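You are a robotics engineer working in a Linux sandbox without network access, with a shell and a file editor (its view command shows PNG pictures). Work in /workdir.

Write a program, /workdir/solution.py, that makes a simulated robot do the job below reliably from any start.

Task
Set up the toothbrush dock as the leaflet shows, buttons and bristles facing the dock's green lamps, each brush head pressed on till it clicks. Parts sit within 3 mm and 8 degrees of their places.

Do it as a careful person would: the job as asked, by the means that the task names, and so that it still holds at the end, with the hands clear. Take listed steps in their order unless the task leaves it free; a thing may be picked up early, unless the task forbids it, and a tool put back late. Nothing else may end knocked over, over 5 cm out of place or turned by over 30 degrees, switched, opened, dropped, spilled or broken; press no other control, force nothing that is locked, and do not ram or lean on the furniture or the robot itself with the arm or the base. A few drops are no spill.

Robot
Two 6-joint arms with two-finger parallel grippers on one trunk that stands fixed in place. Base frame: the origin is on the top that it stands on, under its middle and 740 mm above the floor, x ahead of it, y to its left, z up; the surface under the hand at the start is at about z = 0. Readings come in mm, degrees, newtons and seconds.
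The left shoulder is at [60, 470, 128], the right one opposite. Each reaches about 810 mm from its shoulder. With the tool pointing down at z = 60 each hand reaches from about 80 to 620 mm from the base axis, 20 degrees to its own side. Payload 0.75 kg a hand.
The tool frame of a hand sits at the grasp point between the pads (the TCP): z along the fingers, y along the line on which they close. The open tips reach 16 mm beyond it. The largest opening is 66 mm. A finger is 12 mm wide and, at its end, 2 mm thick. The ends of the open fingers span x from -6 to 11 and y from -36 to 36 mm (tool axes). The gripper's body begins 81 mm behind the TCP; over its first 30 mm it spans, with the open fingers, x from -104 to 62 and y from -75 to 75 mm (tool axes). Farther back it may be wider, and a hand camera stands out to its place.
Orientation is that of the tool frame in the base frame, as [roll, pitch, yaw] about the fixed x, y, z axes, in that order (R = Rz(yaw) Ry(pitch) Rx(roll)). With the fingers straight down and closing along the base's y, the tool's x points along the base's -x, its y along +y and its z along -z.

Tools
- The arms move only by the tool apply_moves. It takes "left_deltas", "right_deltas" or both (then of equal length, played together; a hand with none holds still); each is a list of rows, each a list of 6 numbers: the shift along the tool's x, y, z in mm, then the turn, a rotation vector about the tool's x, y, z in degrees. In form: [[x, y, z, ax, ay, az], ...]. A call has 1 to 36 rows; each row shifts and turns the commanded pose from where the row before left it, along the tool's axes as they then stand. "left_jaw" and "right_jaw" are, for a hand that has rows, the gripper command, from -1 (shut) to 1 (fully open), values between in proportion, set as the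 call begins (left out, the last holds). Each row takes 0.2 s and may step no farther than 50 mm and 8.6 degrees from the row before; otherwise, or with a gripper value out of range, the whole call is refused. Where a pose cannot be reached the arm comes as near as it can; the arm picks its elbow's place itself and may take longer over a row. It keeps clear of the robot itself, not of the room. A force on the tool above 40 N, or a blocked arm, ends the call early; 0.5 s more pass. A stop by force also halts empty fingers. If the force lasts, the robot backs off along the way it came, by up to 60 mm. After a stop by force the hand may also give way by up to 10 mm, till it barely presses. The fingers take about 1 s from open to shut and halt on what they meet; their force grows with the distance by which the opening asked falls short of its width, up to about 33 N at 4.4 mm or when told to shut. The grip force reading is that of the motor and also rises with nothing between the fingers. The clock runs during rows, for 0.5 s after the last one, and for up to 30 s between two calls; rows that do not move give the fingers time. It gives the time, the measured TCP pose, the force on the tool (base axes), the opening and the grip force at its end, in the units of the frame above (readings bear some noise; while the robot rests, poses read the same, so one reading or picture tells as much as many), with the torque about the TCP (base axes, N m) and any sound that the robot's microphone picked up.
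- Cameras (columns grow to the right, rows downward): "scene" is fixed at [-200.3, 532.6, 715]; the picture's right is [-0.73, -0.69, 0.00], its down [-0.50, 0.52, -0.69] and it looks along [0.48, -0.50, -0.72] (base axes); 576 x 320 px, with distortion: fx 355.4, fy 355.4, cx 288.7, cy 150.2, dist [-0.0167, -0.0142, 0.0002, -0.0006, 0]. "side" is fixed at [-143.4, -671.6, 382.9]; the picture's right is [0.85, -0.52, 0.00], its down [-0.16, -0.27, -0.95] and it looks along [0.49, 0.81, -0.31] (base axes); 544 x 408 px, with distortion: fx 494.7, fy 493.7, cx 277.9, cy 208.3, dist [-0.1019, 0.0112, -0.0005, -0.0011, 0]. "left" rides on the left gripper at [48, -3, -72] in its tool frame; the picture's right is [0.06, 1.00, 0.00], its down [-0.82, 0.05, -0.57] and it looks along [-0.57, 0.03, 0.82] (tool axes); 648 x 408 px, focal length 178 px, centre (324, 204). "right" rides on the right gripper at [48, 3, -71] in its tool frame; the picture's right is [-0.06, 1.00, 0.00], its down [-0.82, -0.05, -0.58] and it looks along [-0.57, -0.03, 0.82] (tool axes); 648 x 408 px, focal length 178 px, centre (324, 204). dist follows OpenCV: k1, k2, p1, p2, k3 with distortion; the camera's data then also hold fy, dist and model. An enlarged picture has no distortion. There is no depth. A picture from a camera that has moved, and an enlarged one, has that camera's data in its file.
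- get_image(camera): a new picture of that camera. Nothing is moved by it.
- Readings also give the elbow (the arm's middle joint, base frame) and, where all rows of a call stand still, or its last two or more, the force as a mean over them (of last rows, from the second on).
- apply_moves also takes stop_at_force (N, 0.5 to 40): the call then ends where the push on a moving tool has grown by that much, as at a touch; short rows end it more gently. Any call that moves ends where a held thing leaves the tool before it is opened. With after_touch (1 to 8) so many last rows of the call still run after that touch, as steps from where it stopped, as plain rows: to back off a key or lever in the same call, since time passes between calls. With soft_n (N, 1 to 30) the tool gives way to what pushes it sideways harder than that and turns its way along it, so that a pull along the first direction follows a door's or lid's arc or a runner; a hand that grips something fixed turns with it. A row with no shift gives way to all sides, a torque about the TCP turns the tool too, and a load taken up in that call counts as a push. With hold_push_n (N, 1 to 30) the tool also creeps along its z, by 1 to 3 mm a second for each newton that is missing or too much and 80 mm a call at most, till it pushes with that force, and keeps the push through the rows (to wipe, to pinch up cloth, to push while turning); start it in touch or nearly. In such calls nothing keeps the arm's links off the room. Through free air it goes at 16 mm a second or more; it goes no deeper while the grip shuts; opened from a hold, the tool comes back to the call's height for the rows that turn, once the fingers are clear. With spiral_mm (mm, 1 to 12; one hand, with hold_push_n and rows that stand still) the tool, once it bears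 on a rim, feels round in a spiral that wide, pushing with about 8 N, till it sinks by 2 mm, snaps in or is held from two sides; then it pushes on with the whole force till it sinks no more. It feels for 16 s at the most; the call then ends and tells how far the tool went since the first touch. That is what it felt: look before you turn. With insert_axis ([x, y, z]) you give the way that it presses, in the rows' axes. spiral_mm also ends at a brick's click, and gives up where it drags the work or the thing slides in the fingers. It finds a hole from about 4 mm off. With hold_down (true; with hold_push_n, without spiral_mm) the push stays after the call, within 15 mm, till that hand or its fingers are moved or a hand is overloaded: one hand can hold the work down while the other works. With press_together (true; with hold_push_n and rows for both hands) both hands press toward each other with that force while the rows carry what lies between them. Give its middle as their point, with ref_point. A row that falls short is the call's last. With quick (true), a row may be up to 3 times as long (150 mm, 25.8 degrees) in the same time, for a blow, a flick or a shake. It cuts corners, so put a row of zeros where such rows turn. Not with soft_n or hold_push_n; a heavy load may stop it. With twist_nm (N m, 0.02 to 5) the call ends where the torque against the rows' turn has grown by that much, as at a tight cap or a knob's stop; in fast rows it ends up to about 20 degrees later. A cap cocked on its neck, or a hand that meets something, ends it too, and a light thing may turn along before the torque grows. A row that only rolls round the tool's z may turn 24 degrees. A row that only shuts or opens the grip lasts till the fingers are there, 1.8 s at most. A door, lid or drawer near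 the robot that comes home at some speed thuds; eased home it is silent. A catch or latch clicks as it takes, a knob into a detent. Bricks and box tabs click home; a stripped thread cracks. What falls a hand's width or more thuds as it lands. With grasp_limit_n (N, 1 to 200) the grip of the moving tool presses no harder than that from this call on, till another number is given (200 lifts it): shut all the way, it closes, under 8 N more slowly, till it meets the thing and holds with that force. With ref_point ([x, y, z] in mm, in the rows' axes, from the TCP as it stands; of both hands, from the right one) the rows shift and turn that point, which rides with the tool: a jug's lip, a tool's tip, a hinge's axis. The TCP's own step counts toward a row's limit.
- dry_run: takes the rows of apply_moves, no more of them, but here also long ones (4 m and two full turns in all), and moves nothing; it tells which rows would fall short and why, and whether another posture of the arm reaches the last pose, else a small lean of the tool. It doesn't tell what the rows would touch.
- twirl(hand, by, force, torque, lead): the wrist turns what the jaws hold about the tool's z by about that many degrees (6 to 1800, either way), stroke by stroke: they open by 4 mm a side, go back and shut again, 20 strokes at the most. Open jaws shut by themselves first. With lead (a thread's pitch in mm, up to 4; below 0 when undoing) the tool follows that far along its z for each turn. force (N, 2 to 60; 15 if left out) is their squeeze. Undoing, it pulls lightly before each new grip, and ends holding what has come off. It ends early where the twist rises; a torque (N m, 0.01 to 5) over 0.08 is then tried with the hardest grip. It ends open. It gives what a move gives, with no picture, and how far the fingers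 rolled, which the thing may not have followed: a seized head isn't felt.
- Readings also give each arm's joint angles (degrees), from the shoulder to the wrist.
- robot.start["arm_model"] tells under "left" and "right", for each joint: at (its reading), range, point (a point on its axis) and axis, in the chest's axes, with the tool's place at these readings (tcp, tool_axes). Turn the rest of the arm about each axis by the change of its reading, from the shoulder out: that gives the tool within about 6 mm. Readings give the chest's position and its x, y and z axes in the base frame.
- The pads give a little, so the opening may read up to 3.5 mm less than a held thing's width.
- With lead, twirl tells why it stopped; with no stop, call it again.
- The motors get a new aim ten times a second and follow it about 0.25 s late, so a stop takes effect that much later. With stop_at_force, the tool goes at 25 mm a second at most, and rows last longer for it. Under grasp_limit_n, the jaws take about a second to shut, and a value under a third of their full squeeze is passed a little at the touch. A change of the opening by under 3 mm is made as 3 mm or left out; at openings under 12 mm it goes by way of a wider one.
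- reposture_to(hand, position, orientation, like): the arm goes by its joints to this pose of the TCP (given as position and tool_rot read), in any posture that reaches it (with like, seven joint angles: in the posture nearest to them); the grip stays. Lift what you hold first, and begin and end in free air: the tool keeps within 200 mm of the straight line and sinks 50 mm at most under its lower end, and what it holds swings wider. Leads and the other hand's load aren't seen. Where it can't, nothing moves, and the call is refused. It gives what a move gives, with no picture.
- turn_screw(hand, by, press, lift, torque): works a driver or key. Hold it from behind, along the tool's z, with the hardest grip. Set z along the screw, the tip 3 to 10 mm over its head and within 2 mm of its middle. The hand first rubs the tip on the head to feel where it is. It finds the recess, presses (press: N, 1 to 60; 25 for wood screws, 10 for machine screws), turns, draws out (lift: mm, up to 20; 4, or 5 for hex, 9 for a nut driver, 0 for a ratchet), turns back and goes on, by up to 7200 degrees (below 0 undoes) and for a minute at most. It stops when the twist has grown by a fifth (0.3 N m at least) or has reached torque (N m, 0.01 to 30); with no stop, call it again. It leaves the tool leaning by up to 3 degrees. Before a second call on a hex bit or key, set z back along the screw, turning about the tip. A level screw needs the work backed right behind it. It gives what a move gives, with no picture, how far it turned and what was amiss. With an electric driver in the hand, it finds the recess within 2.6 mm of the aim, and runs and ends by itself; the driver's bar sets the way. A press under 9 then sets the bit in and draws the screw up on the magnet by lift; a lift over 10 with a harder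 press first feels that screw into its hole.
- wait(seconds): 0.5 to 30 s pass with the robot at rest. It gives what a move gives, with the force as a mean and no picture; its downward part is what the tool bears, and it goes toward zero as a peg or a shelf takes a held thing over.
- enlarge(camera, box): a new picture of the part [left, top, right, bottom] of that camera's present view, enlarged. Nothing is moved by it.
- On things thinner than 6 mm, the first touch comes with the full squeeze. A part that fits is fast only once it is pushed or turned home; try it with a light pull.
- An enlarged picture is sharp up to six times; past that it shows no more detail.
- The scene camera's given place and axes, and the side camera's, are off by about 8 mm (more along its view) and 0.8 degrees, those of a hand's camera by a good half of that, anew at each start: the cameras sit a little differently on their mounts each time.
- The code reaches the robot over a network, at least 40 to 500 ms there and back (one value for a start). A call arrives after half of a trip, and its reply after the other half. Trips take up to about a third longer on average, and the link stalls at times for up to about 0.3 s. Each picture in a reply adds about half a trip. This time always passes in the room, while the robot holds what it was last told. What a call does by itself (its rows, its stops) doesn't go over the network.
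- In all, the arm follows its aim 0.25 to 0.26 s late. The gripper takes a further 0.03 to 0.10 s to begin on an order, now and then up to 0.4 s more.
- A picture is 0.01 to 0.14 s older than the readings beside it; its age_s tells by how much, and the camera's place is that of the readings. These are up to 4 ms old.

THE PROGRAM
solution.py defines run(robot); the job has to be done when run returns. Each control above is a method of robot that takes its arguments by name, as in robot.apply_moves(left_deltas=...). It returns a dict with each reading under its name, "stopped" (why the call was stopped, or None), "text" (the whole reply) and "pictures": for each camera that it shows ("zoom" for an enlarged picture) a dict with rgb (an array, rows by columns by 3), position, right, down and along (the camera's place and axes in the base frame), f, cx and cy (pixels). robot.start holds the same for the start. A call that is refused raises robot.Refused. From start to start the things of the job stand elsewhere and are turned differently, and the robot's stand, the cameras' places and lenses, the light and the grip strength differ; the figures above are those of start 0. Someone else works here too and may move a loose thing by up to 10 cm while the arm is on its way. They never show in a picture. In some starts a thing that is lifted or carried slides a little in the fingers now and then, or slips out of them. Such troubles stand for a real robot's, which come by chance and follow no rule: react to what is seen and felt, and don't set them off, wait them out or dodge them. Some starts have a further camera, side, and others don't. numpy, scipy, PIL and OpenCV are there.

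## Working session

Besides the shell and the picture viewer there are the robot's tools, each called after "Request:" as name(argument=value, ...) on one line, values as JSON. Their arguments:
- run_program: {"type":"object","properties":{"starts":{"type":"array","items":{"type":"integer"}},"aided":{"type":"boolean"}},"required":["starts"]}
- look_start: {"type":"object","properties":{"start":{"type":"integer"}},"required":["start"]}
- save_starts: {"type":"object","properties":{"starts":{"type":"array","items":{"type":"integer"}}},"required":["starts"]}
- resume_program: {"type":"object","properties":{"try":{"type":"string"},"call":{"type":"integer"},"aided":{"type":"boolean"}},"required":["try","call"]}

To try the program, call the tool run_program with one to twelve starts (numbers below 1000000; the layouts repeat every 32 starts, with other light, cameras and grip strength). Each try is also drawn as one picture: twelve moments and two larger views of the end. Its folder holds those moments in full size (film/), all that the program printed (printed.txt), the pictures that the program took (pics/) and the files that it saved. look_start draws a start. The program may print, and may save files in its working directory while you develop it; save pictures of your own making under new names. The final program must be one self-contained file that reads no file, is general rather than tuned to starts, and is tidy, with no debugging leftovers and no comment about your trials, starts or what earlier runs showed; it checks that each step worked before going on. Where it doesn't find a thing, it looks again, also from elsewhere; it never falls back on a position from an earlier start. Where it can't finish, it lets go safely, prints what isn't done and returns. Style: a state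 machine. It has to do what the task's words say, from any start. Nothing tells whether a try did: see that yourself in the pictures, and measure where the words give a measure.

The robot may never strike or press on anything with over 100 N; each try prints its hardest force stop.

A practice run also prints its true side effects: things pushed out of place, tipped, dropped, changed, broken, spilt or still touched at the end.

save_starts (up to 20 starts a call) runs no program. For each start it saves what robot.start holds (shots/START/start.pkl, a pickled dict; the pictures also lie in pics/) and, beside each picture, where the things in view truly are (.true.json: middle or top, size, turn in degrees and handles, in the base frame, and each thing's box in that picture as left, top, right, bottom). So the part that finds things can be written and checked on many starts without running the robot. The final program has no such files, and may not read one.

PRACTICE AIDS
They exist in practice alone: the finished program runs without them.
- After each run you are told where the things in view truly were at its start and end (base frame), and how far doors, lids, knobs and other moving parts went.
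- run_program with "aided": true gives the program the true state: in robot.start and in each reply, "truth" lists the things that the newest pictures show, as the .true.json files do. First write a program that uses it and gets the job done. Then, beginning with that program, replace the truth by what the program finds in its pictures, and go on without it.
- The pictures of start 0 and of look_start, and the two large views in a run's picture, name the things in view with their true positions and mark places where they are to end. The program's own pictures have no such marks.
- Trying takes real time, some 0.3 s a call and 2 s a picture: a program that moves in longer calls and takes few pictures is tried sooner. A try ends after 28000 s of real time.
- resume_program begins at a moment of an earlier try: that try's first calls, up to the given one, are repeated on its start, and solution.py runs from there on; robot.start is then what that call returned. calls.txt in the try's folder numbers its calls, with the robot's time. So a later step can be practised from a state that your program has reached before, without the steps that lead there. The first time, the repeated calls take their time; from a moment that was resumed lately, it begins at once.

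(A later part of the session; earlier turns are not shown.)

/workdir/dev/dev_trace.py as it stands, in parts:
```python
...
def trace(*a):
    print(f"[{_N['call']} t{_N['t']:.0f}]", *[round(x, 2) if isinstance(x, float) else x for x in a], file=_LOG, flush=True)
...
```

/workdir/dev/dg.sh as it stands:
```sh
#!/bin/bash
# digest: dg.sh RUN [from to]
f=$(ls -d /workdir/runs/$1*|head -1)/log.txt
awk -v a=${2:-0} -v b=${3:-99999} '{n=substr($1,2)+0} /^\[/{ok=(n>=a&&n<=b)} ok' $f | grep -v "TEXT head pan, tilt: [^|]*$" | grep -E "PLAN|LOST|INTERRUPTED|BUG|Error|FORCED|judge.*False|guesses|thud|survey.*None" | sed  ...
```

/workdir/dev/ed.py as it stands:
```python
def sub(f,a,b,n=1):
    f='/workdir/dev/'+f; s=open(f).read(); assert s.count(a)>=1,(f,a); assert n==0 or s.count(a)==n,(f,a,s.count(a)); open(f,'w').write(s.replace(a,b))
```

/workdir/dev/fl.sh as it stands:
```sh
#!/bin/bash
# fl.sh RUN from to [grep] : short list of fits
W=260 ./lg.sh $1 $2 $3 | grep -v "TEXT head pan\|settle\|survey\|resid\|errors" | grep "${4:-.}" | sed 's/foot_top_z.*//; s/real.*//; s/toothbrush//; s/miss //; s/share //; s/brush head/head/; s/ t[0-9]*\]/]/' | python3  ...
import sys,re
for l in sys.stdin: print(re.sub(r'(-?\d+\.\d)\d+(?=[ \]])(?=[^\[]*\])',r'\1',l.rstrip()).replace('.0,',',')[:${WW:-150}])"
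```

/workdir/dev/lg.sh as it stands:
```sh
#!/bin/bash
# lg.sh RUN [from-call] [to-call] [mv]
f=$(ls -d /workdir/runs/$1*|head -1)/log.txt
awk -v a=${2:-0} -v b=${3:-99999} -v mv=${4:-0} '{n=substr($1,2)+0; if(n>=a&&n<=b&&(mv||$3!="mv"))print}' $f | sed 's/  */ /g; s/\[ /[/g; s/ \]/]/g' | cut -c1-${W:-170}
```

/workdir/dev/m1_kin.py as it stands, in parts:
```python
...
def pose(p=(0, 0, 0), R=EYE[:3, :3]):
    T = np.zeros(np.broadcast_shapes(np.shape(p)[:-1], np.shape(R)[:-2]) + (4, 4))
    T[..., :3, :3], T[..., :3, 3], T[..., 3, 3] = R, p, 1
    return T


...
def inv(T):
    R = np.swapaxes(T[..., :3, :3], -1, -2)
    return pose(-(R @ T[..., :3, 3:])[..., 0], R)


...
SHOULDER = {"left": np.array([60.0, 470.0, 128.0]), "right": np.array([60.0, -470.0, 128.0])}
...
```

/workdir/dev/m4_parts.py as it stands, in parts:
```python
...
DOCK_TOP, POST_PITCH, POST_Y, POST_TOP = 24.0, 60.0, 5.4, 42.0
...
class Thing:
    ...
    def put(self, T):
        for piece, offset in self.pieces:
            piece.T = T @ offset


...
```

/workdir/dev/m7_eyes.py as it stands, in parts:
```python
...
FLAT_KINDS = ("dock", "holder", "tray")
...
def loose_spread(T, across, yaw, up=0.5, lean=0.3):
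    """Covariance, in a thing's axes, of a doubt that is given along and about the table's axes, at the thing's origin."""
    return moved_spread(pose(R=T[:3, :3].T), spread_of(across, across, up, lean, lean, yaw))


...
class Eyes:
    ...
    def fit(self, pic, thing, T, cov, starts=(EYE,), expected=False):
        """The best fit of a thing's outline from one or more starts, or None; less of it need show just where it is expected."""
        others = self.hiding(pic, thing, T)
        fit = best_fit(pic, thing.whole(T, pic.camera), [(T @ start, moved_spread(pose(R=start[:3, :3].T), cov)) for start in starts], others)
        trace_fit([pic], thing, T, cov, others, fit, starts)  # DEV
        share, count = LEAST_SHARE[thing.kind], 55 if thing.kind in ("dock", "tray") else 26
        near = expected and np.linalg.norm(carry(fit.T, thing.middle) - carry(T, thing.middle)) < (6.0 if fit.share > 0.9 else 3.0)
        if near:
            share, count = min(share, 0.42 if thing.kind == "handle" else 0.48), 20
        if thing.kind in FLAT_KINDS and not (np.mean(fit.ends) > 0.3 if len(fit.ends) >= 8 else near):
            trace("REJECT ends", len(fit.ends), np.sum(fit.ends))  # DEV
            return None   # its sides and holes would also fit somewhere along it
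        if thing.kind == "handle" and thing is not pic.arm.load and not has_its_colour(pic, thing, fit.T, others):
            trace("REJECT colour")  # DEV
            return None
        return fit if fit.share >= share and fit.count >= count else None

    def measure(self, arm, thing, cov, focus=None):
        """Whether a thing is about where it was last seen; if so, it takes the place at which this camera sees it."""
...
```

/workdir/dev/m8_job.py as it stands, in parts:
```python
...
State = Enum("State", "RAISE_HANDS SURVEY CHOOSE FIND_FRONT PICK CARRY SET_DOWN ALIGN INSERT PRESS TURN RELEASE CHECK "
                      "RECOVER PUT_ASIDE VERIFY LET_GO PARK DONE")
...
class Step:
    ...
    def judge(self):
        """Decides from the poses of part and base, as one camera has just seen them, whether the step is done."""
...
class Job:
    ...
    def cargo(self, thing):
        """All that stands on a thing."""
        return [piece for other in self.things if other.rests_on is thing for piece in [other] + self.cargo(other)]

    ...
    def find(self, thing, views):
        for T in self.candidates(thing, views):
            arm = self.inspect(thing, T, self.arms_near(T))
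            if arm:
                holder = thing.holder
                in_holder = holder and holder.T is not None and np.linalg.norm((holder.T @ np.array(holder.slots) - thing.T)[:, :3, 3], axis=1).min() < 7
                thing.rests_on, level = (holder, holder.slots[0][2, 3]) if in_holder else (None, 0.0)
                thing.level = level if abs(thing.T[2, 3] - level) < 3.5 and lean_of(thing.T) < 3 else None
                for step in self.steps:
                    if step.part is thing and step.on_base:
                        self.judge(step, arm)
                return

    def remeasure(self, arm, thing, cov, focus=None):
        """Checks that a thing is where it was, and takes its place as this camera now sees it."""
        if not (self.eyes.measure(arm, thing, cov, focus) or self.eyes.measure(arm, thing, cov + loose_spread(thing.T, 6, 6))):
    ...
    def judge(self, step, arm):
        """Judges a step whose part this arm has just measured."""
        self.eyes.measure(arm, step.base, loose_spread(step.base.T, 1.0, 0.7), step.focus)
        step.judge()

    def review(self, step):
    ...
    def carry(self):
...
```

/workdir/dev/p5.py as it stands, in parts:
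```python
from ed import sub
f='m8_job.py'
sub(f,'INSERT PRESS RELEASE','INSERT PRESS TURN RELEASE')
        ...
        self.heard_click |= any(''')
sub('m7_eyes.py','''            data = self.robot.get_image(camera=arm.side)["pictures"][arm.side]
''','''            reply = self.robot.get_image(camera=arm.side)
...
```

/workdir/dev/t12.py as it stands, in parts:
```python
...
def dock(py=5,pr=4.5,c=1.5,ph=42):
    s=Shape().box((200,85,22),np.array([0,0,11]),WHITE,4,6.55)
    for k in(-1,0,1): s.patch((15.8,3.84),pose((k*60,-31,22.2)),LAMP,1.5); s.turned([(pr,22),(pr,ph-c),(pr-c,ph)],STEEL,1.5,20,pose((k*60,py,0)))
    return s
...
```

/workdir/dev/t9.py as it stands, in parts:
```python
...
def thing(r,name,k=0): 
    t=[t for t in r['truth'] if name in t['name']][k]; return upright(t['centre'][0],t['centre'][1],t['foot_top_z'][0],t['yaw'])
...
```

```bash
cd /workdir/dev; sed -i 's/FORCED|/FORCED|REJECT|/' dg.sh; for s in 105 109 106 107; do echo == $s; W=120 ./dg.sh 046_start$s 78 999; done
```

```text
== 105
81 t174 FORCED shift drip tray 60
81 t174 PLAN drip tray left cost 11.3 lean 0 q -68. -10. 146. -1. 45. -51. spot None
84 t182 REJECT ends 27 0
84 t182 REJECT ends 27 0
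85 t182 REJECT ends 27 0
85 t182 REJECT ends 27 0
85 t182 LOST drip tray
102 t211 REJECT ends 62 1
104 t219 REJECT ends 58 1
104 t219 guesses drip tray 1.94,199,254,0,0,0,162,0.88,241,240,0,0,0,162,0.85,157,268,0,0,0,162.
106 t222 PLAN drip tray left cost 11.3 lean 1 q -58. -4. 139. -2. 45. 139. spot None
117 t242 FORCED shift dock 60
118 t245 INTERRUPTED stopped in row 6 left hand: the held thing left the tool; the commanded pose is now the measured on
133 t271 guesses drip tray 1.99,222,193,0,0,0,174,1.12,187,193,0,0,0,174,0.98,264,186,0,0,0,174.
136 t278 PLAN drip tray left cost 11.3 lean 1 q -61. 7. 125. -2. 49. 124. spot None
168 t326 REJECT ends 36 0
168 t326 REJECT ends 36 0
168 t326 FORCED shift handle block -65
170 t333 REJECT colour
170 t333 REJECT colour
171 t333 REJECT colour
171 t333 REJECT colour
171 t333 LOST black handle
188 t362 REJECT ends 20 2
191 t375 REJECT ends 24 2
191 t375 guesses handle block 0.37,229,464,0,0,0,60,0.25,215,429,0,0,0,60.
201 t398 PLAN black handle left cost 2.4 lean 0 q 13. -26. 135. -2. 72. 82. spot None
212 t417 REJECT ends 36 0
212 t417 REJECT ends 36 0
213 t417 REJECT ends 36 0
213 t417 REJECT ends 36 0
213 t417 LOST dock
223 t438 REJECT ends 24 0
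225 t444 REJECT ends 40 1
225 t444 guesses dock 0.27,315,96,0,0,0,24,0.1,287,75,0,0,0,30,0.1,357,117,0,0,0,18.
229 t449 REJECT ends 62 0
231 t456 REJECT ends 50 14
231 t456 guesses drip tray 0.87,226,63,42,0,0,18,0.71,260,59,36,27,5,20,0.41,194,63,32,0,-22,0.
245 t485 PLAN drip tray left cost 14.6 lean 0 q -67. 23. 95. -1. 63. -86. spot None
277 t527 PLAN black handle left cost 1.9 lean 0 q -17. -15. 126. -2. 69. -111. spot None
311 t576 PLAN pink handle left cost 2.8 lean 0 q -24. -38. 142. -1. 76. -52. spot None
== 109
80 t158 REJECT ends 27 0
80 t158 REJECT ends 27 0
81 t158 REJECT ends 27 0
81 t158 REJECT ends 27 0
81 t158 LOST drip tray
98 t187 REJECT ends 62 1
100 t194 REJECT ends 62 1
100 t194 guesses drip tray 1.01,343,530,0,0,0,162,0.8,378,523,0,0,0,168,0.45,301,544,0,0,0,162.
102 t197 PLAN drip tray left cost 12.4 lean 1 q 10. 4. 129. 2. 47. 25. spot None
112 t210 FORCED wrong seat
112 t210 INTERRUPTED the part can't be placed as it is held
125 t230 REJECT ends 2 0
126 t230 REJECT ends 4 2
126 t230 LOST drip tray
144 t265 REJECT ends 54 16
144 t265 guesses drip tray 
144 t265 guesses drip tray 2.03,315,389,0,0,0,66,1.24,301,354,0,0,0,60,1.04,336,417,0,0,0,60.
147 t273 PLAN drip tray left cost 18.0 lean 20 q -34. 0. 137. 29. 48. -113. spot None
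158 t288 REJECT ends 0 0
158 t288 INTERRUPTED the part can't be placed as it is held
161 t292 REJECT ends 0 0
172 t307 PLAN drip tray left cost 18.0 lean 20 q -6. -1. 139. -22. 53. 131. spot None
183 t325 REJECT ends 0 0
186 t332 REJECT ends 0 0
192 t338 REJECT ends 0 0
205 t356 FORCED shift handle block -65
208 t363 REJECT colour
208 t363 REJECT colour
209 t363 REJECT colour
209 t363 REJECT colour
209 t363 LOST black handle
226 t387 REJECT ends 32 4
228 t394 REJECT ends 30 2
228 t394 guesses handle block 1.26,441,253,0,0,0,114,0.66,427,288,0,0,0,114,0.5,462,218,0,0,0,120.
238 t416 PLAN black handle left cost 6.1 lean 20 q -15. 17. 88. -13. 88. -45. spot None
275 t471 PLAN pink handle left cost 5.5 lean 10 q -29. 26. 73. -8. 78. -104. spot None
== 106
78 t171 FORCED shift drip tray -60
78 t171 PLAN drip tray right cost 12.3 lean 10 q 61. 44. 63. 2. 63. 6. spot None
80 t174 REJECT ends 27 0
80 t174 REJECT ends 27 0
81 t174 REJECT ends 27 1
81 t174 REJECT ends 27 1
81 t174 LOST drip tray
99 t207 REJECT ends 62 1
101 t214 REJECT ends 62 0
101 t214 guesses drip tray 2.59,364,89,0,0,0,60,1.44,336,68,0,0,0,60,1.21,385,124,0,0,0,60.
103 t218 PLAN drip tray right cost 22.5 lean 35 q 62. 41. 75. -1. 29. 8. spot None
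115 t243 REJECT ends 0 0
115 t243 FORCED wrong seat
115 t243 INTERRUPTED the part can't be placed as it is held
118 t248 REJECT ends 0 0
130 t266 REJECT ends 0 0.0
131 t266 REJECT ends 0 0.0
131 t266 LOST drip tray
148 t294 REJECT ends 60 13
150 t302 guesses drip tray 
150 t302 guesses drip tray 2.35,357,74,0,0,0,30,1.21,322,53,0,0,0,30,1.13,385,95,0,0,0,30.
153 t314 PLAN drip tray right cost 12.5 lean 10 q 63. 56. 40. -3. 75. -144. spot None
195 t390 FORCED shift handle block -65
198 t400 REJECT colour
198 t400 REJECT colour
199 t400 REJECT colour
199 t400 REJECT colour
199 t400 LOST black handle
216 t428 REJECT ends 29 3
218 t435 REJECT ends 30 0
218 t435 guesses handle block 1.01,419,322,0,0,0,78,0.6,412,287,0,0,0,78,0.25,426,371,0,0,0,78.
228 t456 PLAN black handle left cost 13.9 lean 0 q -13. 8. 100. -2. 70. 53. spot 240. 35. 0. 0. 0. 180.
251 t497 PLAN black handle right cost 2.8 lean 10 q 68. 30. 68. 6. 73. 159. spot None
288 t554 PLAN pink handle left cost 15.6 lean 0 q -31. 12. 94. -2. 72. -70. spot 240. 0. 0. 0. 0. 180.
309 t589 PLAN pink handle right cost 4.4 lean 10 q 65. 25. 76. 10. 72. 136. spot None
== 107
80 t189 FORCED shift drip tray -60
80 t189 PLAN drip tray left cost 18.5 lean 10 q -20. -14. 151. -7. 48. -37. spot None
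83 t197 REJECT ends 27 0
83 t197 REJECT ends 27 0
84 t197 REJECT ends 27 0
84 t197 REJECT ends 27 0
84 t197 LOST drip tray
101 t225 REJECT ends 62 0
103 t233 REJECT ends 62 0
103 t233 guesses drip tray 1.0,222,401,0,0,0,24,0.52,187,387,0,0,0,18,0.44,257,415,0,0,0,24.
105 t236 PLAN drip tray left cost 12.2 lean 10 q -19. -13. 150. -7. 49. 143. spot None
115 t250 REJECT ends 13 1
115 t250 REJECT ends 0 0
115 t250 REJECT ends 0 0
115 t250 INTERRUPTED the part doesn't show in the fingers
116 t253 FORCED wrong seat
119 t258 REJECT ends 27 2
119 t258 REJECT ends 0 0
119 t258 REJECT ends 0 0
119 t258 INTERRUPTED the part doesn't show in the fingers
123 t265 REJECT ends 27 1
123 t265 REJECT ends 0 0
123 t265 REJECT ends 0 0
123 t265 INTERRUPTED the part doesn't show in the fingers
127 t271 REJECT ends 27 1
127 t271 REJECT ends 0 0
127 t271 REJECT ends 0 0
127 t271 INTERRUPTED the part doesn't show in the fingers
130 t277 REJECT ends 27 0
130 t277 REJECT ends 0 0
130 t277 REJECT ends 0 0
140 t293 REJECT ends 4 1
141 t293 REJECT ends 7 2
141 t293 REJECT ends 1 0
141 t293 LOST drip tray
158 t320 REJECT ends 58 14
160 t327 REJECT ends 54 13
160 t327 guesses drip tray 2.08,212,214,0,0,0,90,1.24,212,179,0,0,0,90,1.13,212,249,0,0,0,84.
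162 t331 PLAN drip tray left cost 12.1 lean 10 q -65. 8. 123. 7. 54. -159. spot None
195 t385 FORCED shift handle block -65
197 t393 REJECT colour
197 t393 REJECT colour
198 t393 REJECT colour
198 t393 REJECT colour
198 t393 LOST black handle
215 t420 REJECT ends 31 3
217 t426 REJECT ends 35 2
217 t426 guesses handle block 0.79,423,407,0,0,0,78,0.17,409,365,0,0,0,78,0.15,437,456,0,0,0,72.
227 t452 PLAN black handle left cost 2.6 lean 0 q -1. 7. 100. 2. 69. 63. spot None
263 t507 PLAN pink handle left cost 2.9 lean 0 q -20. 5. 103. 2. 68. -62. spot None
```

```bash
cd /workdir/dev; WW=150 ./fl.sh 046_start109 102 147 "fit\|STATE\|grip\|grasp\|lower" | cut -c1-150 | head -40; echo; WW=150 ./fl.sh 046_start107 105 120 "fit\|STATE\|grip\|grasp\|lower" | cut -c1-150 | head -24
```

```text
[102] fit 28 drip tray l 1.00 n 313 0.37 sur 1.4 f 507 moved [-7.1 1.9 -2.6 -0.3 -0.5 2.6] true [352, 526, 8.0] -15 tilt=0
[102] STATE CHOOSE drip tray
[102] STATE PICK drip tray
[104] fit 29 drip tray l 0.99 n 267 0.27 sur 1.3 f 287 moved [0.0 0.6 -1.1 0.0 0.1 -0.0] true [352, 526, 8.0] -15 tilt=0
[106] fit 30 drip tray l 1.00 n 264 0.31 sur 1.2 f 262 moved [0.1 0.1 -1. 0.0 0.1 -0.0] true [352, 526, 8.0] -15 tilt=0
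[109] fit 31 drip tray l 1.00 n 251 0.36 sur 0.8 f 236 moved [0.2 0.1 -0.7 0.0 0.1 0.0] true [352, 526, 8.0] -15 tilt=0
[109] grasp off [-0.0 -0.2 1.0 0.1 -0.2 0.1]
[110] grip 55.4 56.0
[112] fit 32 drip tray l 0.99 n 237 0.40 sur 0.3 f 228 moved [0.1 -0.1 -0.1 0.0 0.0 0.0] true [353, 526, 69.0] -15 tilt=0
[112] fit 33 drip tray l 0.99 n 237 0.40 sur 0.1 f 228 moved [0.1 -0.1 -0.1 0.1 0.0 0.0] true [353, 526, 69.0] -15 tilt=0
[112] STATE CARRY drip tray
[112] STATE RECOVER drip tray
[113] STATE PUT_ASIDE drip tray
[113] STATE CARRY drip tray
[114] STATE SET_DOWN drip tray
[115] fit 34 drip tray l 0.98 n 237 0.41 sur 0.6 f 229 moved [-0.2 0.2 0.1 -0.0 -0.1 -0.0] true [313, 385, 68.0] -120 tilt=1
[115] fit 35 drip tray l 0.98 n 237 0.41 sur 0.3 f 229 moved [-0.2 0.2 0.1 -0.1 -0.1 -0.0] true [313, 385, 68.0] -120 tilt=1
[119] lower 1.0 0.52 [-0.9 0.2 0.3]
[120] lower -1.0 -0.47 [-0.7 -0.9 7.2]
[121] lower -3.0 -0.47 [-2.5 0.3 15.]
[121] STATE RELEASE drip tray
[124] STATE CHECK drip tray
[125] fit 36 drip tray l 0.06 n 1 0.95 sur 0.1 f 1071 moved [0.0 -0.2 -0.0 0.0 0.0 -0.0] true [314, 384, 8.0] -120 tilt=0
[125] fit 37 drip tray l 0.07 n 1 0.20 sur 0.5 f 1071 moved [0.6 0.4 0.6 -0.0 -0.1 2.6] true [314, 384, 8.0] -120 tilt=0
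[126] fit 38 drip tray l 0.00 n 0.0 9.00 sur 0.0 f 1071 moved [0. 0. 0. 0. 0. 0.] true [314, 384, 8.0] -120 tilt=0
[126] fit 39 drip tray l 0.87 n 26 0.63 sur 0.8 f 1071 moved [5.2 10.6 0.4 -0.1 0.0 0.1] true [314, 384, 8.0] -120 tilt=0
[126] STATE RECOVER drip tray
[127] STATE SURVEY drip tray
[142] fit 40 drip tray r 0.24 n 72 0.26 sur 2.7 f 589 moved [-5.3 -3.2 12.7 0.2 -0.5 0.0] true [314, 384, 8.0] -120 tilt=0
[144] fit 41 drip tray r 0.28 n 85 0.51 sur 1.3 f 375 moved [-2.2 -0.1 0.3 2.7 -3.9 1.7] true [314, 384, 8.0] -120 tilt=0
[147] fit 42 drip tray l 1.00 n 314 0.31 sur 0.8 f 492 moved [-3.8 0.3 -1.5 -0.0 0.1 -6.2] true [314, 384, 8.0] -120 tilt=0
[147] STATE CHOOSE drip tray
[147] STATE PICK drip tray

[105] fit 28 drip tray l 0.98 n 307 0.26 sur 1.2 f 513 moved [-6.1 -0.8 -0.8 0.0 -0.0 -1.9] true [226, 398, 8.0] -158 tilt=0
[105] STATE CHOOSE drip tray
[105] STATE PICK drip tray
[107] fit 29 drip tray l 1.00 n 260 0.31 sur 1.1 f 308 moved [-0.4 0.1 -0.9 -0.0 0.1 -0.0] true [226, 398, 8.0] -158 tilt=0
[109] fit 30 drip tray l 1.00 n 246 0.28 sur 1.0 f 278 moved [-0.1 0.0 -0.8 -0.0 0.0 0.0] true [226, 398, 8.0] -158 tilt=0
[112] fit 31 drip tray l 0.98 n 236 0.35 sur 1.0 f 250 moved [0.2 -0.0 -0.8 -0.0 -0.0 0.0] true [226, 398, 8.0] -158 tilt=0
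[112] grasp off [0.2 -0.6 -0.1 0.1 0.1 -0.1]
[113] grip 55.2 56.0
[115] fit 32 drip tray l 0.46 n 106 0.46 sur 2.9 f 245 moved [0.5 -0.0 -0.2 -0.3 -2.5 -2.6] true [227, 397, 68.0] -157 tilt=8
[115] fit 33 drip tray l 0.99 n 227 0.49 sur 0.9 f 245 moved [1.3 -0. 0.0 -0.6 -8.0 0.0] true [227, 397, 68.0] -157 tilt=8
[115] fit 34 drip tray l 0.98 n 225 0.50 sur 4.0 f 245 moved [1.3 0.0 0.0 -0.4 -8.0 0.0] true [227, 397, 68.0] -157 tilt=8
[115] STATE RECOVER drip tray
[116] STATE CARRY drip tray
[117] STATE ALIGN drip tray
[119] fit 35 drip tray l 0.19 n 44 0.69 sur 1.9 f 245 moved [-0.0 -0.1 -0.8 -0.0 -2.0 -0.0] true [309, 136, 89.0] -78 tilt=15
[119] fit 36 drip tray l 0.88 n 205 0.51 sur 0.4 f 245 moved [2.5 0.0 -0.0 -0.3 -14.1 0.5] true [309, 136, 89.0] -78 tilt=15
[119] fit 37 drip tray l 0.82 n 191 0.48 sur 4.3 f 245 moved [2.6 -0.0 0.1 0.3 -14.3 0.4] true [309, 136, 89.0] -78 tilt=15
[119] STATE RECOVER drip tray
[120] STATE CARRY drip tray
```

```bash
cd /workdir/dev; cat > /tmp/e5.py <<'EOF'
from ed import sub
sub('m7_eyes.py','''        if thing.kind in FLAT_KINDS and not (np.mean(fit.ends) > 0.3 if len(fit.ends) >= 8 else near):
''','''        held = thing is pic.arm.load
        unmoved = near or held and abs(carry(inv(T), fit.T[:3, 3])[0]) < 8
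        if thing.kind in FLAT_KINDS and not (np.mean(fit.ends) > 0.3 if len(fit.ends) >= 8 else unmoved):
''')
sub('m7_eyes.py','''thing.kind == "handle" and thing is not pic.arm.load and not''','''thing.kind == "handle" and not held and not''')
sub('m8_job.py','''        """Judges a step whose part this arm has just measured."""
        self.eyes.measure(arm, step.base, loose_spread(step.base.T, 1.0, 0.7), step.focus)
        step.judge()
''','''        """Judges a step whose part this arm has just measured, and tells whether its base showed as well."""
        shows = self.eyes.measure(arm, step.base, loose_spread(step.base.T, 1.0, 0.7), step.focus)
        step.judge()
        return shows
''')
sub('m8_job.py','''                    self.judge(step, arm)
                    seen = True
                    if part.kind != "handle" or part.sighted:
                        break
''','''                    seen |= self.judge(step, arm) or part.kind != "tray"
                    if seen and (part.kind != "handle" or part.sighted):
                        break
''')
EOF
PYTHONPATH=. python3 /tmp/e5.py; cat > x8.py <<'EOF'
# forced troubles: wrong beliefs stand for things moved along their length
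_F = {'n': 1}
def _shift(job, thing, dx):
    D = thing.T @ pose((dx, 0, 0)) @ inv(thing.T)
    for t in [thing] + job.cargo(thing):
        t.T = D @ t.T; t.mark = None
    trace('FORCED shift', thing.name, dx)
_ch = Job.choose
def _choose(self):
    if self.steps[1].done: return State.PARK
    return _ch(self)
Job.choose = _choose
_ca = Job.carry
def _carry(self):
    if _F['n'] == 1 and self.plan.spot is None:
        _F['n'] = 2; dx = 60 * np.sign(carry(inv(self.dock.T), SHOULDER[self.plan.arm.side])[0])
        if int(abs(self.dock.T[0, 3]) // 50) % 2:
            _shift(self, self.dock, dx); _F['n'] = 3
        else:
            self.step.offset = pose((dx, POST_Y, DOCK_TOP)); trace('FORCED wrong seat')
    return _ca(self)
Job.carry = _carry
_ck = Job.check
def _check(self):
    if _F['n'] == 2 and self.plan.spot is None:
        _F['n'] = 3
        self.step.offset = pose((0, POST_Y, DOCK_TOP)); self.step.part.put(self.step.seat @ self.goal_turn)
    return _ck(self)
Job.check = _check
EOF
python3 build.py x8.py
```

```text
2608 lines
```

Request:
run_program(starts=[137,141,142,143], aided=true)

```text
start 137: the program ran to its end; ended at 371 s after 227 calls; force stops 0; side effects: none; picture: runs/047_start137/film.png
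truly, at the start (base frame, mm): toothbrush dock middle [280.0, 88.0, 21.0], turned -163.0 degrees; drip tray middle [191.0, 251.0, 8.0], turned -20.0 degrees; pink toothbrush handle middle [192.0, 402.0, 93.0], turned -107.0 degrees; yellow name ring middle [389.0, -245.0, 5.0], turned -45.0 degrees; black toothbrush handle middle [259.0, 514.0, 93.0], turned -143.0 degrees; green name ring middle [234.0, -224.0, 5.0], turned 119.0 degrees; teal toothbrush handle middle [225.0, 457.0, 93.0], turned -112.0 degrees; orange name ring middle [449.0, 29.0, 5.0], turned -147.0 degrees; brush head middle [401.0, -55.0, 50.0], turned -93.0 degrees; brush head middle [398.0, -110.0, 50.0], turned -93.0 degrees; brush head middle [395.0, -165.0, 50.0], turned -93.0 degrees; handle block middle [225.0, 458.0, 12.0], turned -121.0 degrees; leaflet middle [599.0, 264.0, 133.0], turned -93.0 degrees; peg board middle [400.0, -110.0, 14.0], turned -93.0 degrees
truly, at the end (base frame, mm): toothbrush dock middle [280.0, 88.0, 21.0], turned -163.0 degrees; drip tray middle [282.0, 83.0, 32.0], turned 17.0 degrees; pink toothbrush handle middle [192.0, 402.0, 93.0], turned -106.0 degrees; yellow name ring middle [389.0, -245.0, 5.0], turned -45.0 degrees; black toothbrush handle middle [282.0, 84.0, 116.0], turned -162.0 degrees; green name ring middle [234.0, -224.0, 5.0], turned 119.0 degrees; teal toothbrush handle middle [225.0, 457.0, 93.0], turned -112.0 degrees; orange name ring middle [449.0, 29.0, 5.0], turned -147.0 degrees; brush head middle [401.0, -55.0, 50.0], turned -93.0 degrees; brush head middle [398.0, -110.0, 50.0], turned -93.0 degrees; brush head middle [395.0, -165.0, 50.0], turned -93.0 degrees; handle block middle [225.0, 458.0, 12.0], turned -121.0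 degrees
Not in place: pink handle, teal handle, green ring, yellow ring, orange ring, brush head 1, brush head 2, brush head 3

start 141: the program ran to its end; ended at 390 s after 220 calls; force stops 0; side effects: none; picture: runs/047_start141/film.png
truly, at the start (base frame, mm): toothbrush dock middle [226.0, -66.0, 21.0], turned -53.0 degrees; drip tray middle [352.0, 526.0, 8.0], turned -15.0 degrees; pink toothbrush handle middle [473.0, 199.0, 93.0], turned -51.0 degrees; black toothbrush handle middle [417.0, 316.0, 93.0], turned -87.0 degrees; green name ring middle [422.0, 122.0, 5.0], turned -45.0 degrees; teal toothbrush handle middle [445.0, 258.0, 93.0], turned -57.0 degrees; orange name ring middle [409.0, -87.0, 5.0], turned 67.0 degrees; brush head middle [504.0, -44.0, 50.0], turned -90.0 degrees; brush head middle [504.0, -99.0, 50.0], turned -90.0 degrees; brush head middle [504.0, -154.0, 50.0], turned -90.0 degrees; handle block middle [445.0, 258.0, 12.0], turned -65.0 degrees; leaflet middle [662.0, 67.0, 133.0], turned -89.0 degrees; peg board middle [506.0, -99.0, 14.0], turned -90.0 degrees
truly, at the end (base frame, mm): toothbrush dock middle [226.0, -66.0, 21.0], turned -53.0 degrees; drip tray middle [231.0, -63.0, 32.0], turned 127.0 degrees; pink toothbrush handle middle [473.0, 199.0, 93.0], turned -51.0 degrees; yellow name ring middle [575.0, -236.0, 5.0], turned 92.0 degrees; black toothbrush handle middle [231.0, -64.0, 116.0], turned -54.0 degrees; green name ring middle [422.0, 122.0, 5.0], turned -45.0 degrees; teal toothbrush handle middle [445.0, 258.0, 93.0], turned -57.0 degrees; orange name ring middle [409.0, -87.0, 5.0], turned 67.0 degrees; brush head middle [504.0, -44.0, 50.0], turned -90.0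 degrees; brush head middle [504.0, -99.0, 50.0], turned -90.0 degrees; brush head middle [504.0, -154.0, 50.0], turned -90.0 degrees; handle block middle [445.0, 258.0, 12.0], turned -65.0 degrees
Not in place: pink handle, teal handle, green ring, yellow ring, orange ring, brush head 1, brush head 2, brush head 3

start 142: the program ran to its end; ended at 554 s after 284 calls; force stops 0; side effects: none; picture: runs/047_start142/film.png
truly, at the start (base frame, mm): toothbrush dock middle [173.0, 139.0, 21.0], turned 128.0 degrees; drip tray middle [226.0, 358.0, 8.0], turned -68.0 degrees; pink toothbrush handle middle [360.0, 290.0, 93.0], turned -100.0 degrees; yellow name ring middle [415.0, 125.0, 5.0], turned 113.0 degrees; black toothbrush handle middle [413.0, 409.0, 93.0], turned -136.0 degrees; green name ring middle [365.0, 50.0, 5.0], turned -96.0 degrees; teal toothbrush handle middle [386.0, 350.0, 93.0], turned -106.0 degrees; orange name ring middle [360.0, 2.0, 5.0], turned -59.0 degrees; brush head middle [249.0, -94.0, 50.0], turned -86.0 degrees; brush head middle [253.0, -149.0, 50.0], turned -86.0 degrees; brush head middle [257.0, -204.0, 50.0], turned -86.0 degrees; handle block middle [386.0, 350.0, 12.0], turned -114.0 degrees; peg board middle [255.0, -149.0, 14.0], turned -86.0 degrees; leaflet middle [590.0, 138.0, 133.0], turned -85.0 degrees
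truly, at the end (base frame, mm): toothbrush dock middle [173.0, 139.0, 21.0], turned 128.0 degrees; drip tray middle [170.0, 135.0, 32.0], turned -51.0 degrees; pink toothbrush handle middle [359.0, 291.0, 93.0], turned -99.0 degrees; yellow name ring middle [415.0, 125.0, 5.0], turned 113.0 degrees; black toothbrush handle middle [169.0, 136.0, 116.0], turned 128.0 degrees; green name ring middle [365.0, 50.0, 5.0], turned -96.0 degrees; teal toothbrush handle middle [385.0, 350.0, 93.0], turned -106.0 degrees; orange name ring middle [360.0, 2.0, 5.0], turned -59.0 degrees; brush head middle [249.0, -94.0, 50.0], turned -86.0 degrees; brush head middle [253.0, -149.0, 50.0], turned -86.0 degrees; brush head middle [257.0, -204.0, 50.0], turned -86.0 degrees; handle block middle [385.0, 350.0, 12.0], turned -113.0 degrees; peg board middle [255.0, -149.0, 14.0], turned -86.0 degrees
Not in place: pink handle, teal handle, green ring, yellow ring, orange ring, brush head 1, brush head 2, brush head 3

start 143: the program ran to its end; ended at 547 s after 289 calls; force stops 0; side effects: none; picture: runs/047_start143/film.png
truly, at the start (base frame, mm): toothbrush dock middle [186.0, 90.0, 21.0], turned 13.0 degrees; drip tray middle [396.0, 287.0, 8.0], turned 82.0 degrees; pink toothbrush handle middle [486.0, 104.0, 93.0], turned -86.0 degrees; yellow name ring middle [181.0, -218.0, 5.0], turned -108.0 degrees; black toothbrush handle middle [508.0, 232.0, 93.0], turned -122.0 degrees; green name ring middle [403.0, -230.0, 5.0], turned 81.0 degrees; teal toothbrush handle middle [497.0, 168.0, 93.0], turned -92.0 degrees; orange name ring middle [425.0, -6.0, 5.0], turned -107.0 degrees; brush head middle [287.0, -119.0, 50.0], turned -83.0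 degrees; brush head middle [294.0, -174.0, 50.0], turned -83.0 degrees; brush head middle [302.0, -228.0, 50.0], turned -83.0 degrees; handle block middle [497.0, 168.0, 12.0], turned -100.0 degrees; peg board middle [296.0, -173.0, 14.0], turned -83.0 degrees; leaflet middle [672.0, -70.0, 133.0], turned -88.0 degrees
truly, at the end (base frame, mm): toothbrush dock middle [186.0, 90.0, 21.0], turned 13.0 degrees; drip tray middle [186.0, 95.0, 32.0], turned 13.0 degrees; pink toothbrush handle middle [126.0, 82.0, 116.0], turned 12.0 degrees; yellow name ring middle [181.0, -218.0, 5.0], turned -108.0 degrees; black toothbrush handle middle [185.0, 95.0, 116.0], turned 14.0 degrees; green name ring middle [403.0, -230.0, 5.0], turned 81.0 degrees; teal toothbrush handle middle [496.0, 169.0, 93.0], turned -91.0 degrees; orange name ring middle [425.0, -6.0, 5.0], turned -107.0 degrees; brush head middle [287.0, -119.0, 50.0], turned -83.0 degrees; brush head middle [294.0, -174.0, 50.0], turned -83.0 degrees; brush head middle [302.0, -228.0, 50.0], turned -83.0 degrees; peg board middle [296.0, -173.0, 14.0], turned -83.0 degrees
Not in place: teal handle, green ring, yellow ring, orange ring, brush head 1, brush head 2, brush head 3
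```

```bash
cd /workdir/dev; for s in 137 141 142 143; do echo == $s; W=110 ./dg.sh 047_start$s 76 999 | uniq; done
```

```text
== 137
83 t163 PLAN drip tray left cost 11.3 lean 0 q -58. -3. 137. -1. 46. -41. spot None
94 t178 FORCED shift dock 60.0
98 t183 REJECT ends 1 0
114 t200 REJECT ends 27 0
118 t208 REJECT ends 22 1
122 t216 REJECT ends 22 0
126 t225 REJECT ends 35 1
126 t225 REJECT ends 26 1
126 t225 LOST drip tray
144 t253 REJECT ends 40 0
146 t260 REJECT ends 36 1
146 t260 guesses dock 1.12,288,97,0,0,0,18,0.52,337,111,0,0,0,18,0.25,351,55,0,0,0,108.
150 t264 REJECT ends 50 2
152 t271 REJECT ends 54 13
155 t279 REJECT ends 62 0
155 t279 guesses drip tray 1.52,240,71,42,0,0,18,0.79,201,64,32,0,-22,0,0.45,173,36,25,-6,-17,36.
158 t288 PLAN drip tray left cost 13.8 lean 0 q -67. 23. 94. -1. 64. -86. spot None
193 t330 PLAN black handle left cost 2.5 lean 0 q 12. -26. 135. -2. 72. 82. spot None
== 141
77 t139 PLAN drip tray left cost 12.4 lean 0 q 11. 3. 130. 1. 47. -152. spot None
89 t159 FORCED wrong seat
106 t184 REJECT ends 62 2
107 t184 REJECT ends 62 2
107 t184 REJECT ends 62 15
110 t193 REJECT ends 54 0
113 t202 REJECT ends 62 14
116 t215 REJECT ends 58 0
119 t227 REJECT ends 62 0
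119 t227 REJECT ends 59 0
119 t227 LOST drip tray
137 t252 REJECT ends 54 0
139 t258 REJECT ends 58 1
142 t266 REJECT ends 58 14
142 t266 guesses drip tray 1.24,194,-15,42,0,0,126,0.92,215,-43,42,0,0,126,0.83,191,17,29,9,39,117.
145 t279 PLAN drip tray right cost 14.8 lean 10 q 70. 26. 90. 9. 59. 120. spot None
188 t344 PLAN black handle left cost 6.2 lean 20 q -15. 18. 88. -14. 87. -46. spot None
== 142
78 t166 PLAN drip tray left cost 12.0 lean 0 q -34. -13. 149. 1. 45. -147. spot None
89 t184 FORCED shift dock 60.0
89 t184 INTERRUPTED the part can't be placed as it is held
100 t200 PLAN drip tray left cost 13.6 lean 10 q -37. -12. 149. 16. 46. 71. spot None
114 t222 REJECT ends 2 0
127 t238 REJECT ends 8 0
127 t238 REJECT ends 7 0
130 t243 REJECT ends 27 0
134 t252 REJECT ends 22 0
138 t259 REJECT ends 36 0
142 t269 REJECT ends 23 0
142 t269 LOST drip tray
159 t298 REJECT ends 36 0
161 t305 REJECT ends 27 0
161 t305 guesses dock 0.93,190,121,0,0,0,126,0.74,162,156,0,0,0,126,0.6,211,93,0,0,0,126.
163 t309 REJECT ends 26 1
165 t316 REJECT ends 3 3
171 t332 REJECT ends 36 0
173 t339 REJECT ends 24 0
173 t339 guesses dock 0.89,189,123,0,0,0,126,0.67,210,95,0,0,0,126,0.58,161,158,0,0,0,126.
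175 t343 REJECT ends 15 3
177 t350 REJECT ends 21 6
179 t352 REJECT ends 19 3
181 t359 REJECT ends 40 1
183 t366 REJECT ends 7 7
201 t406 REJECT ends 27 0
203 t413 REJECT ends 24 0
203 t413 guesses dock 0.66,190,114,0,0,0,126,0.29,183,149,0,0,0,114,0.14,155,121,0,0,0,144.
205 t417 REJECT ends 32 2
209 t425 REJECT ends 54 0
211 t431 REJECT ends 58 1
214 t444 REJECT ends 58 0
214 t444 guesses drip tray 0.83,137,174,42,0,0,126,0.73,118,199,39,-27,16,126,0.34,89,235,23,-18,10,126.
217 t456 PLAN drip tray left cost 16.2 lean 10 q -73. 7. 120. -2. 63. -21. spot None
256 t509 PLAN black handle left cost 3.1 lean 10 q -6. -1. 111. -7. 64. 50. spot None
== 143
77 t164 PLAN drip tray left cost 12.1 lean 0 q -30. 17. 110. 3. 53. 64. spot None
89 t184 FORCED shift dock -60.0
89 t184 INTERRUPTED the part can't be placed as it is held
103 t205 PLAN drip tray left cost 14.3 lean 10 q -23. 16. 111. -9. 54. -80. spot None
117 t228 REJECT ends 0 0
134 t250 REJECT ends 21 0
138 t259 REJECT ends 33 1
142 t269 REJECT ends 22 0
142 t269 REJECT ends 23 1
146 t279 REJECT ends 20 0
146 t279 LOST drip tray
164 t310 REJECT ends 22 1
166 t317 REJECT ends 20 2
166 t317 guesses dock 0.78,212,96,0,0,0,12,0.42,247,103,0,0,0,12,0.37,177,82,0,0,0,18.
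168 t320 REJECT ends 21 5
170 t327 REJECT ends 17 3
172 t334 REJECT ends 23 3
174 t341 REJECT ends 23 3
178 t351 REJECT ends 62 15
180 t354 REJECT ends 54 0
183 t363 REJECT ends 62 0
183 t363 guesses drip tray 1.0,134,80,42,0,0,12,0.87,169,87,42,0,0,12,0.33,73,59,26,-3,-18,18.
186 t374 PLAN drip tray left cost 17.4 lean 10 q -72. 17. 106. -9. 59. -84. spot None
224 t426 PLAN pink handle left cost 16.5 lean 28 q -52. 42. 50. 31. 86. 89. spot None
257 t487 PLAN black handle left cost 3.6 lean 0 q -29. 32. 62. 3. 85. 38. spot None
```

```bash
cd /workdir/dev; ls; wc -l m*.py; cat build.py
```

```text
bak1
bak2
bak3
bak4
bak5
bak6
bak7
bak8
bak9
black.pkl
build.py
cmp.py
dbg.py
dev_trace.py
dg.sh
ds.py
e1.py
e2.py
e3.py
e4.py
e5.py
e6.py
e7.py
ed.py
final_v1.py
fl.sh
head.txt
heads.pkl
layouts.py
lg.sh
m0_dev.py
m1_kin.py
m2_shape.py
m3_edge.py
m4_parts.py
m5_arm.py
m6_space.py
m7_eyes.py
m8_job.py
mo.py
mont.py
old_m1.py
old_m8.py
p1.py
p2.py
p3.py
p4.py
p5.py
probe2.py
probe_lib.py
rf.py
sm.sh
t1.py
t10.py
t11.py
t12.py
t13.py
t14.py
t15.py
t16.py
t17.py
t18.py
t19.py
t2.py
t20.py
t21.py
t22.py
t23.py
t24.py
t25.py
t26.py
t27.py
t28.py
t29.py
t3.py
t30.py
t31.py
t32.py
t33.py
t34.py
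t35.py
t36.py
t4.py
t40.py
t41.py
t42.py
t43.py
t44.py
t45.py
t46.py
t47.py
t48.py
t49.py
t5.py
t50.py
t51.py
t52.py
t53.py
t54.py
t6.py
t60.py
t61.py
t62.py
t63.py
t64.py
t65.py
t66.py
t67.py
t68.py
t7.py
t70.py
t71.py
t72.py
t73.py
t8.py
t80.py
t81.py
t82.py
t83.py
t9.py
v1.py
vf.py
vv.py
x1.py
x2.py
x3.py
x4.py
x4a.py
x5.py
x6.py
x7.py
x8.py
     3 m0_dev.py
   187 m1_kin.py
   160 m2_shape.py
   173 m3_edge.py
   214 m4_parts.py
   246 m5_arm.py
   339 m6_space.py
   424 m7_eyes.py
   759 m8_job.py
    10 mo.py
    15 mont.py
  2530 total
import sys,re
final='final' in sys.argv; extra=[a for a in sys.argv[1:] if a.endswith('.py')]
mods=['m1_kin','m2_shape','m3_edge','m4_parts','m5_arm','m6_space','m7_eyes','m8_job']
top,body=[],[]
for m in mods:
    for l in open(f'/workdir/dev/{m}.py').read().rstrip().split('\n')+['','']:
        if l.endswith('# BUILD-DROP') or (final and l.endswith('# DEV')): continue
        if l.endswith('# BUILD-TOP'): top.append(l.replace('  # BUILD-TOP','')); continue
        body.append(l)
top=sorted(set(top),key=lambda l:('scipy' in l,'enum' not in l and 'contextlib' not in l and 'itertools' not in l,l))
head=open('/workdir/dev/head.txt').read()
src=head+'\n'.join(top)+'\n\n'+'\n'.join(body).rstrip()+'\n'
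if not final:
    src=src.replace('    Job(robot).run()','    Job(_Spy(robot)).run()')+'\n'+open('/workdir/dev/dev_trace.py').read()
    for a in sys.argv[1:]:
        if '@' in a:
            import glob
            r,n=a.split('@'); src+=f"\ndef run(robot): _resume(robot, '{glob.glob('/workdir/runs/'+r+'*')[0]}/st/{n}.pkl')\n"
    for e in extra: src+='\n'+open('/workdir/dev/'+e).read()
else: src=src.replace(' as trouble:',':')
compile(src,'solution.py','exec'); open('/workdir/solution.py','w').write(src); print(len(src.splitlines()),'lines')
```

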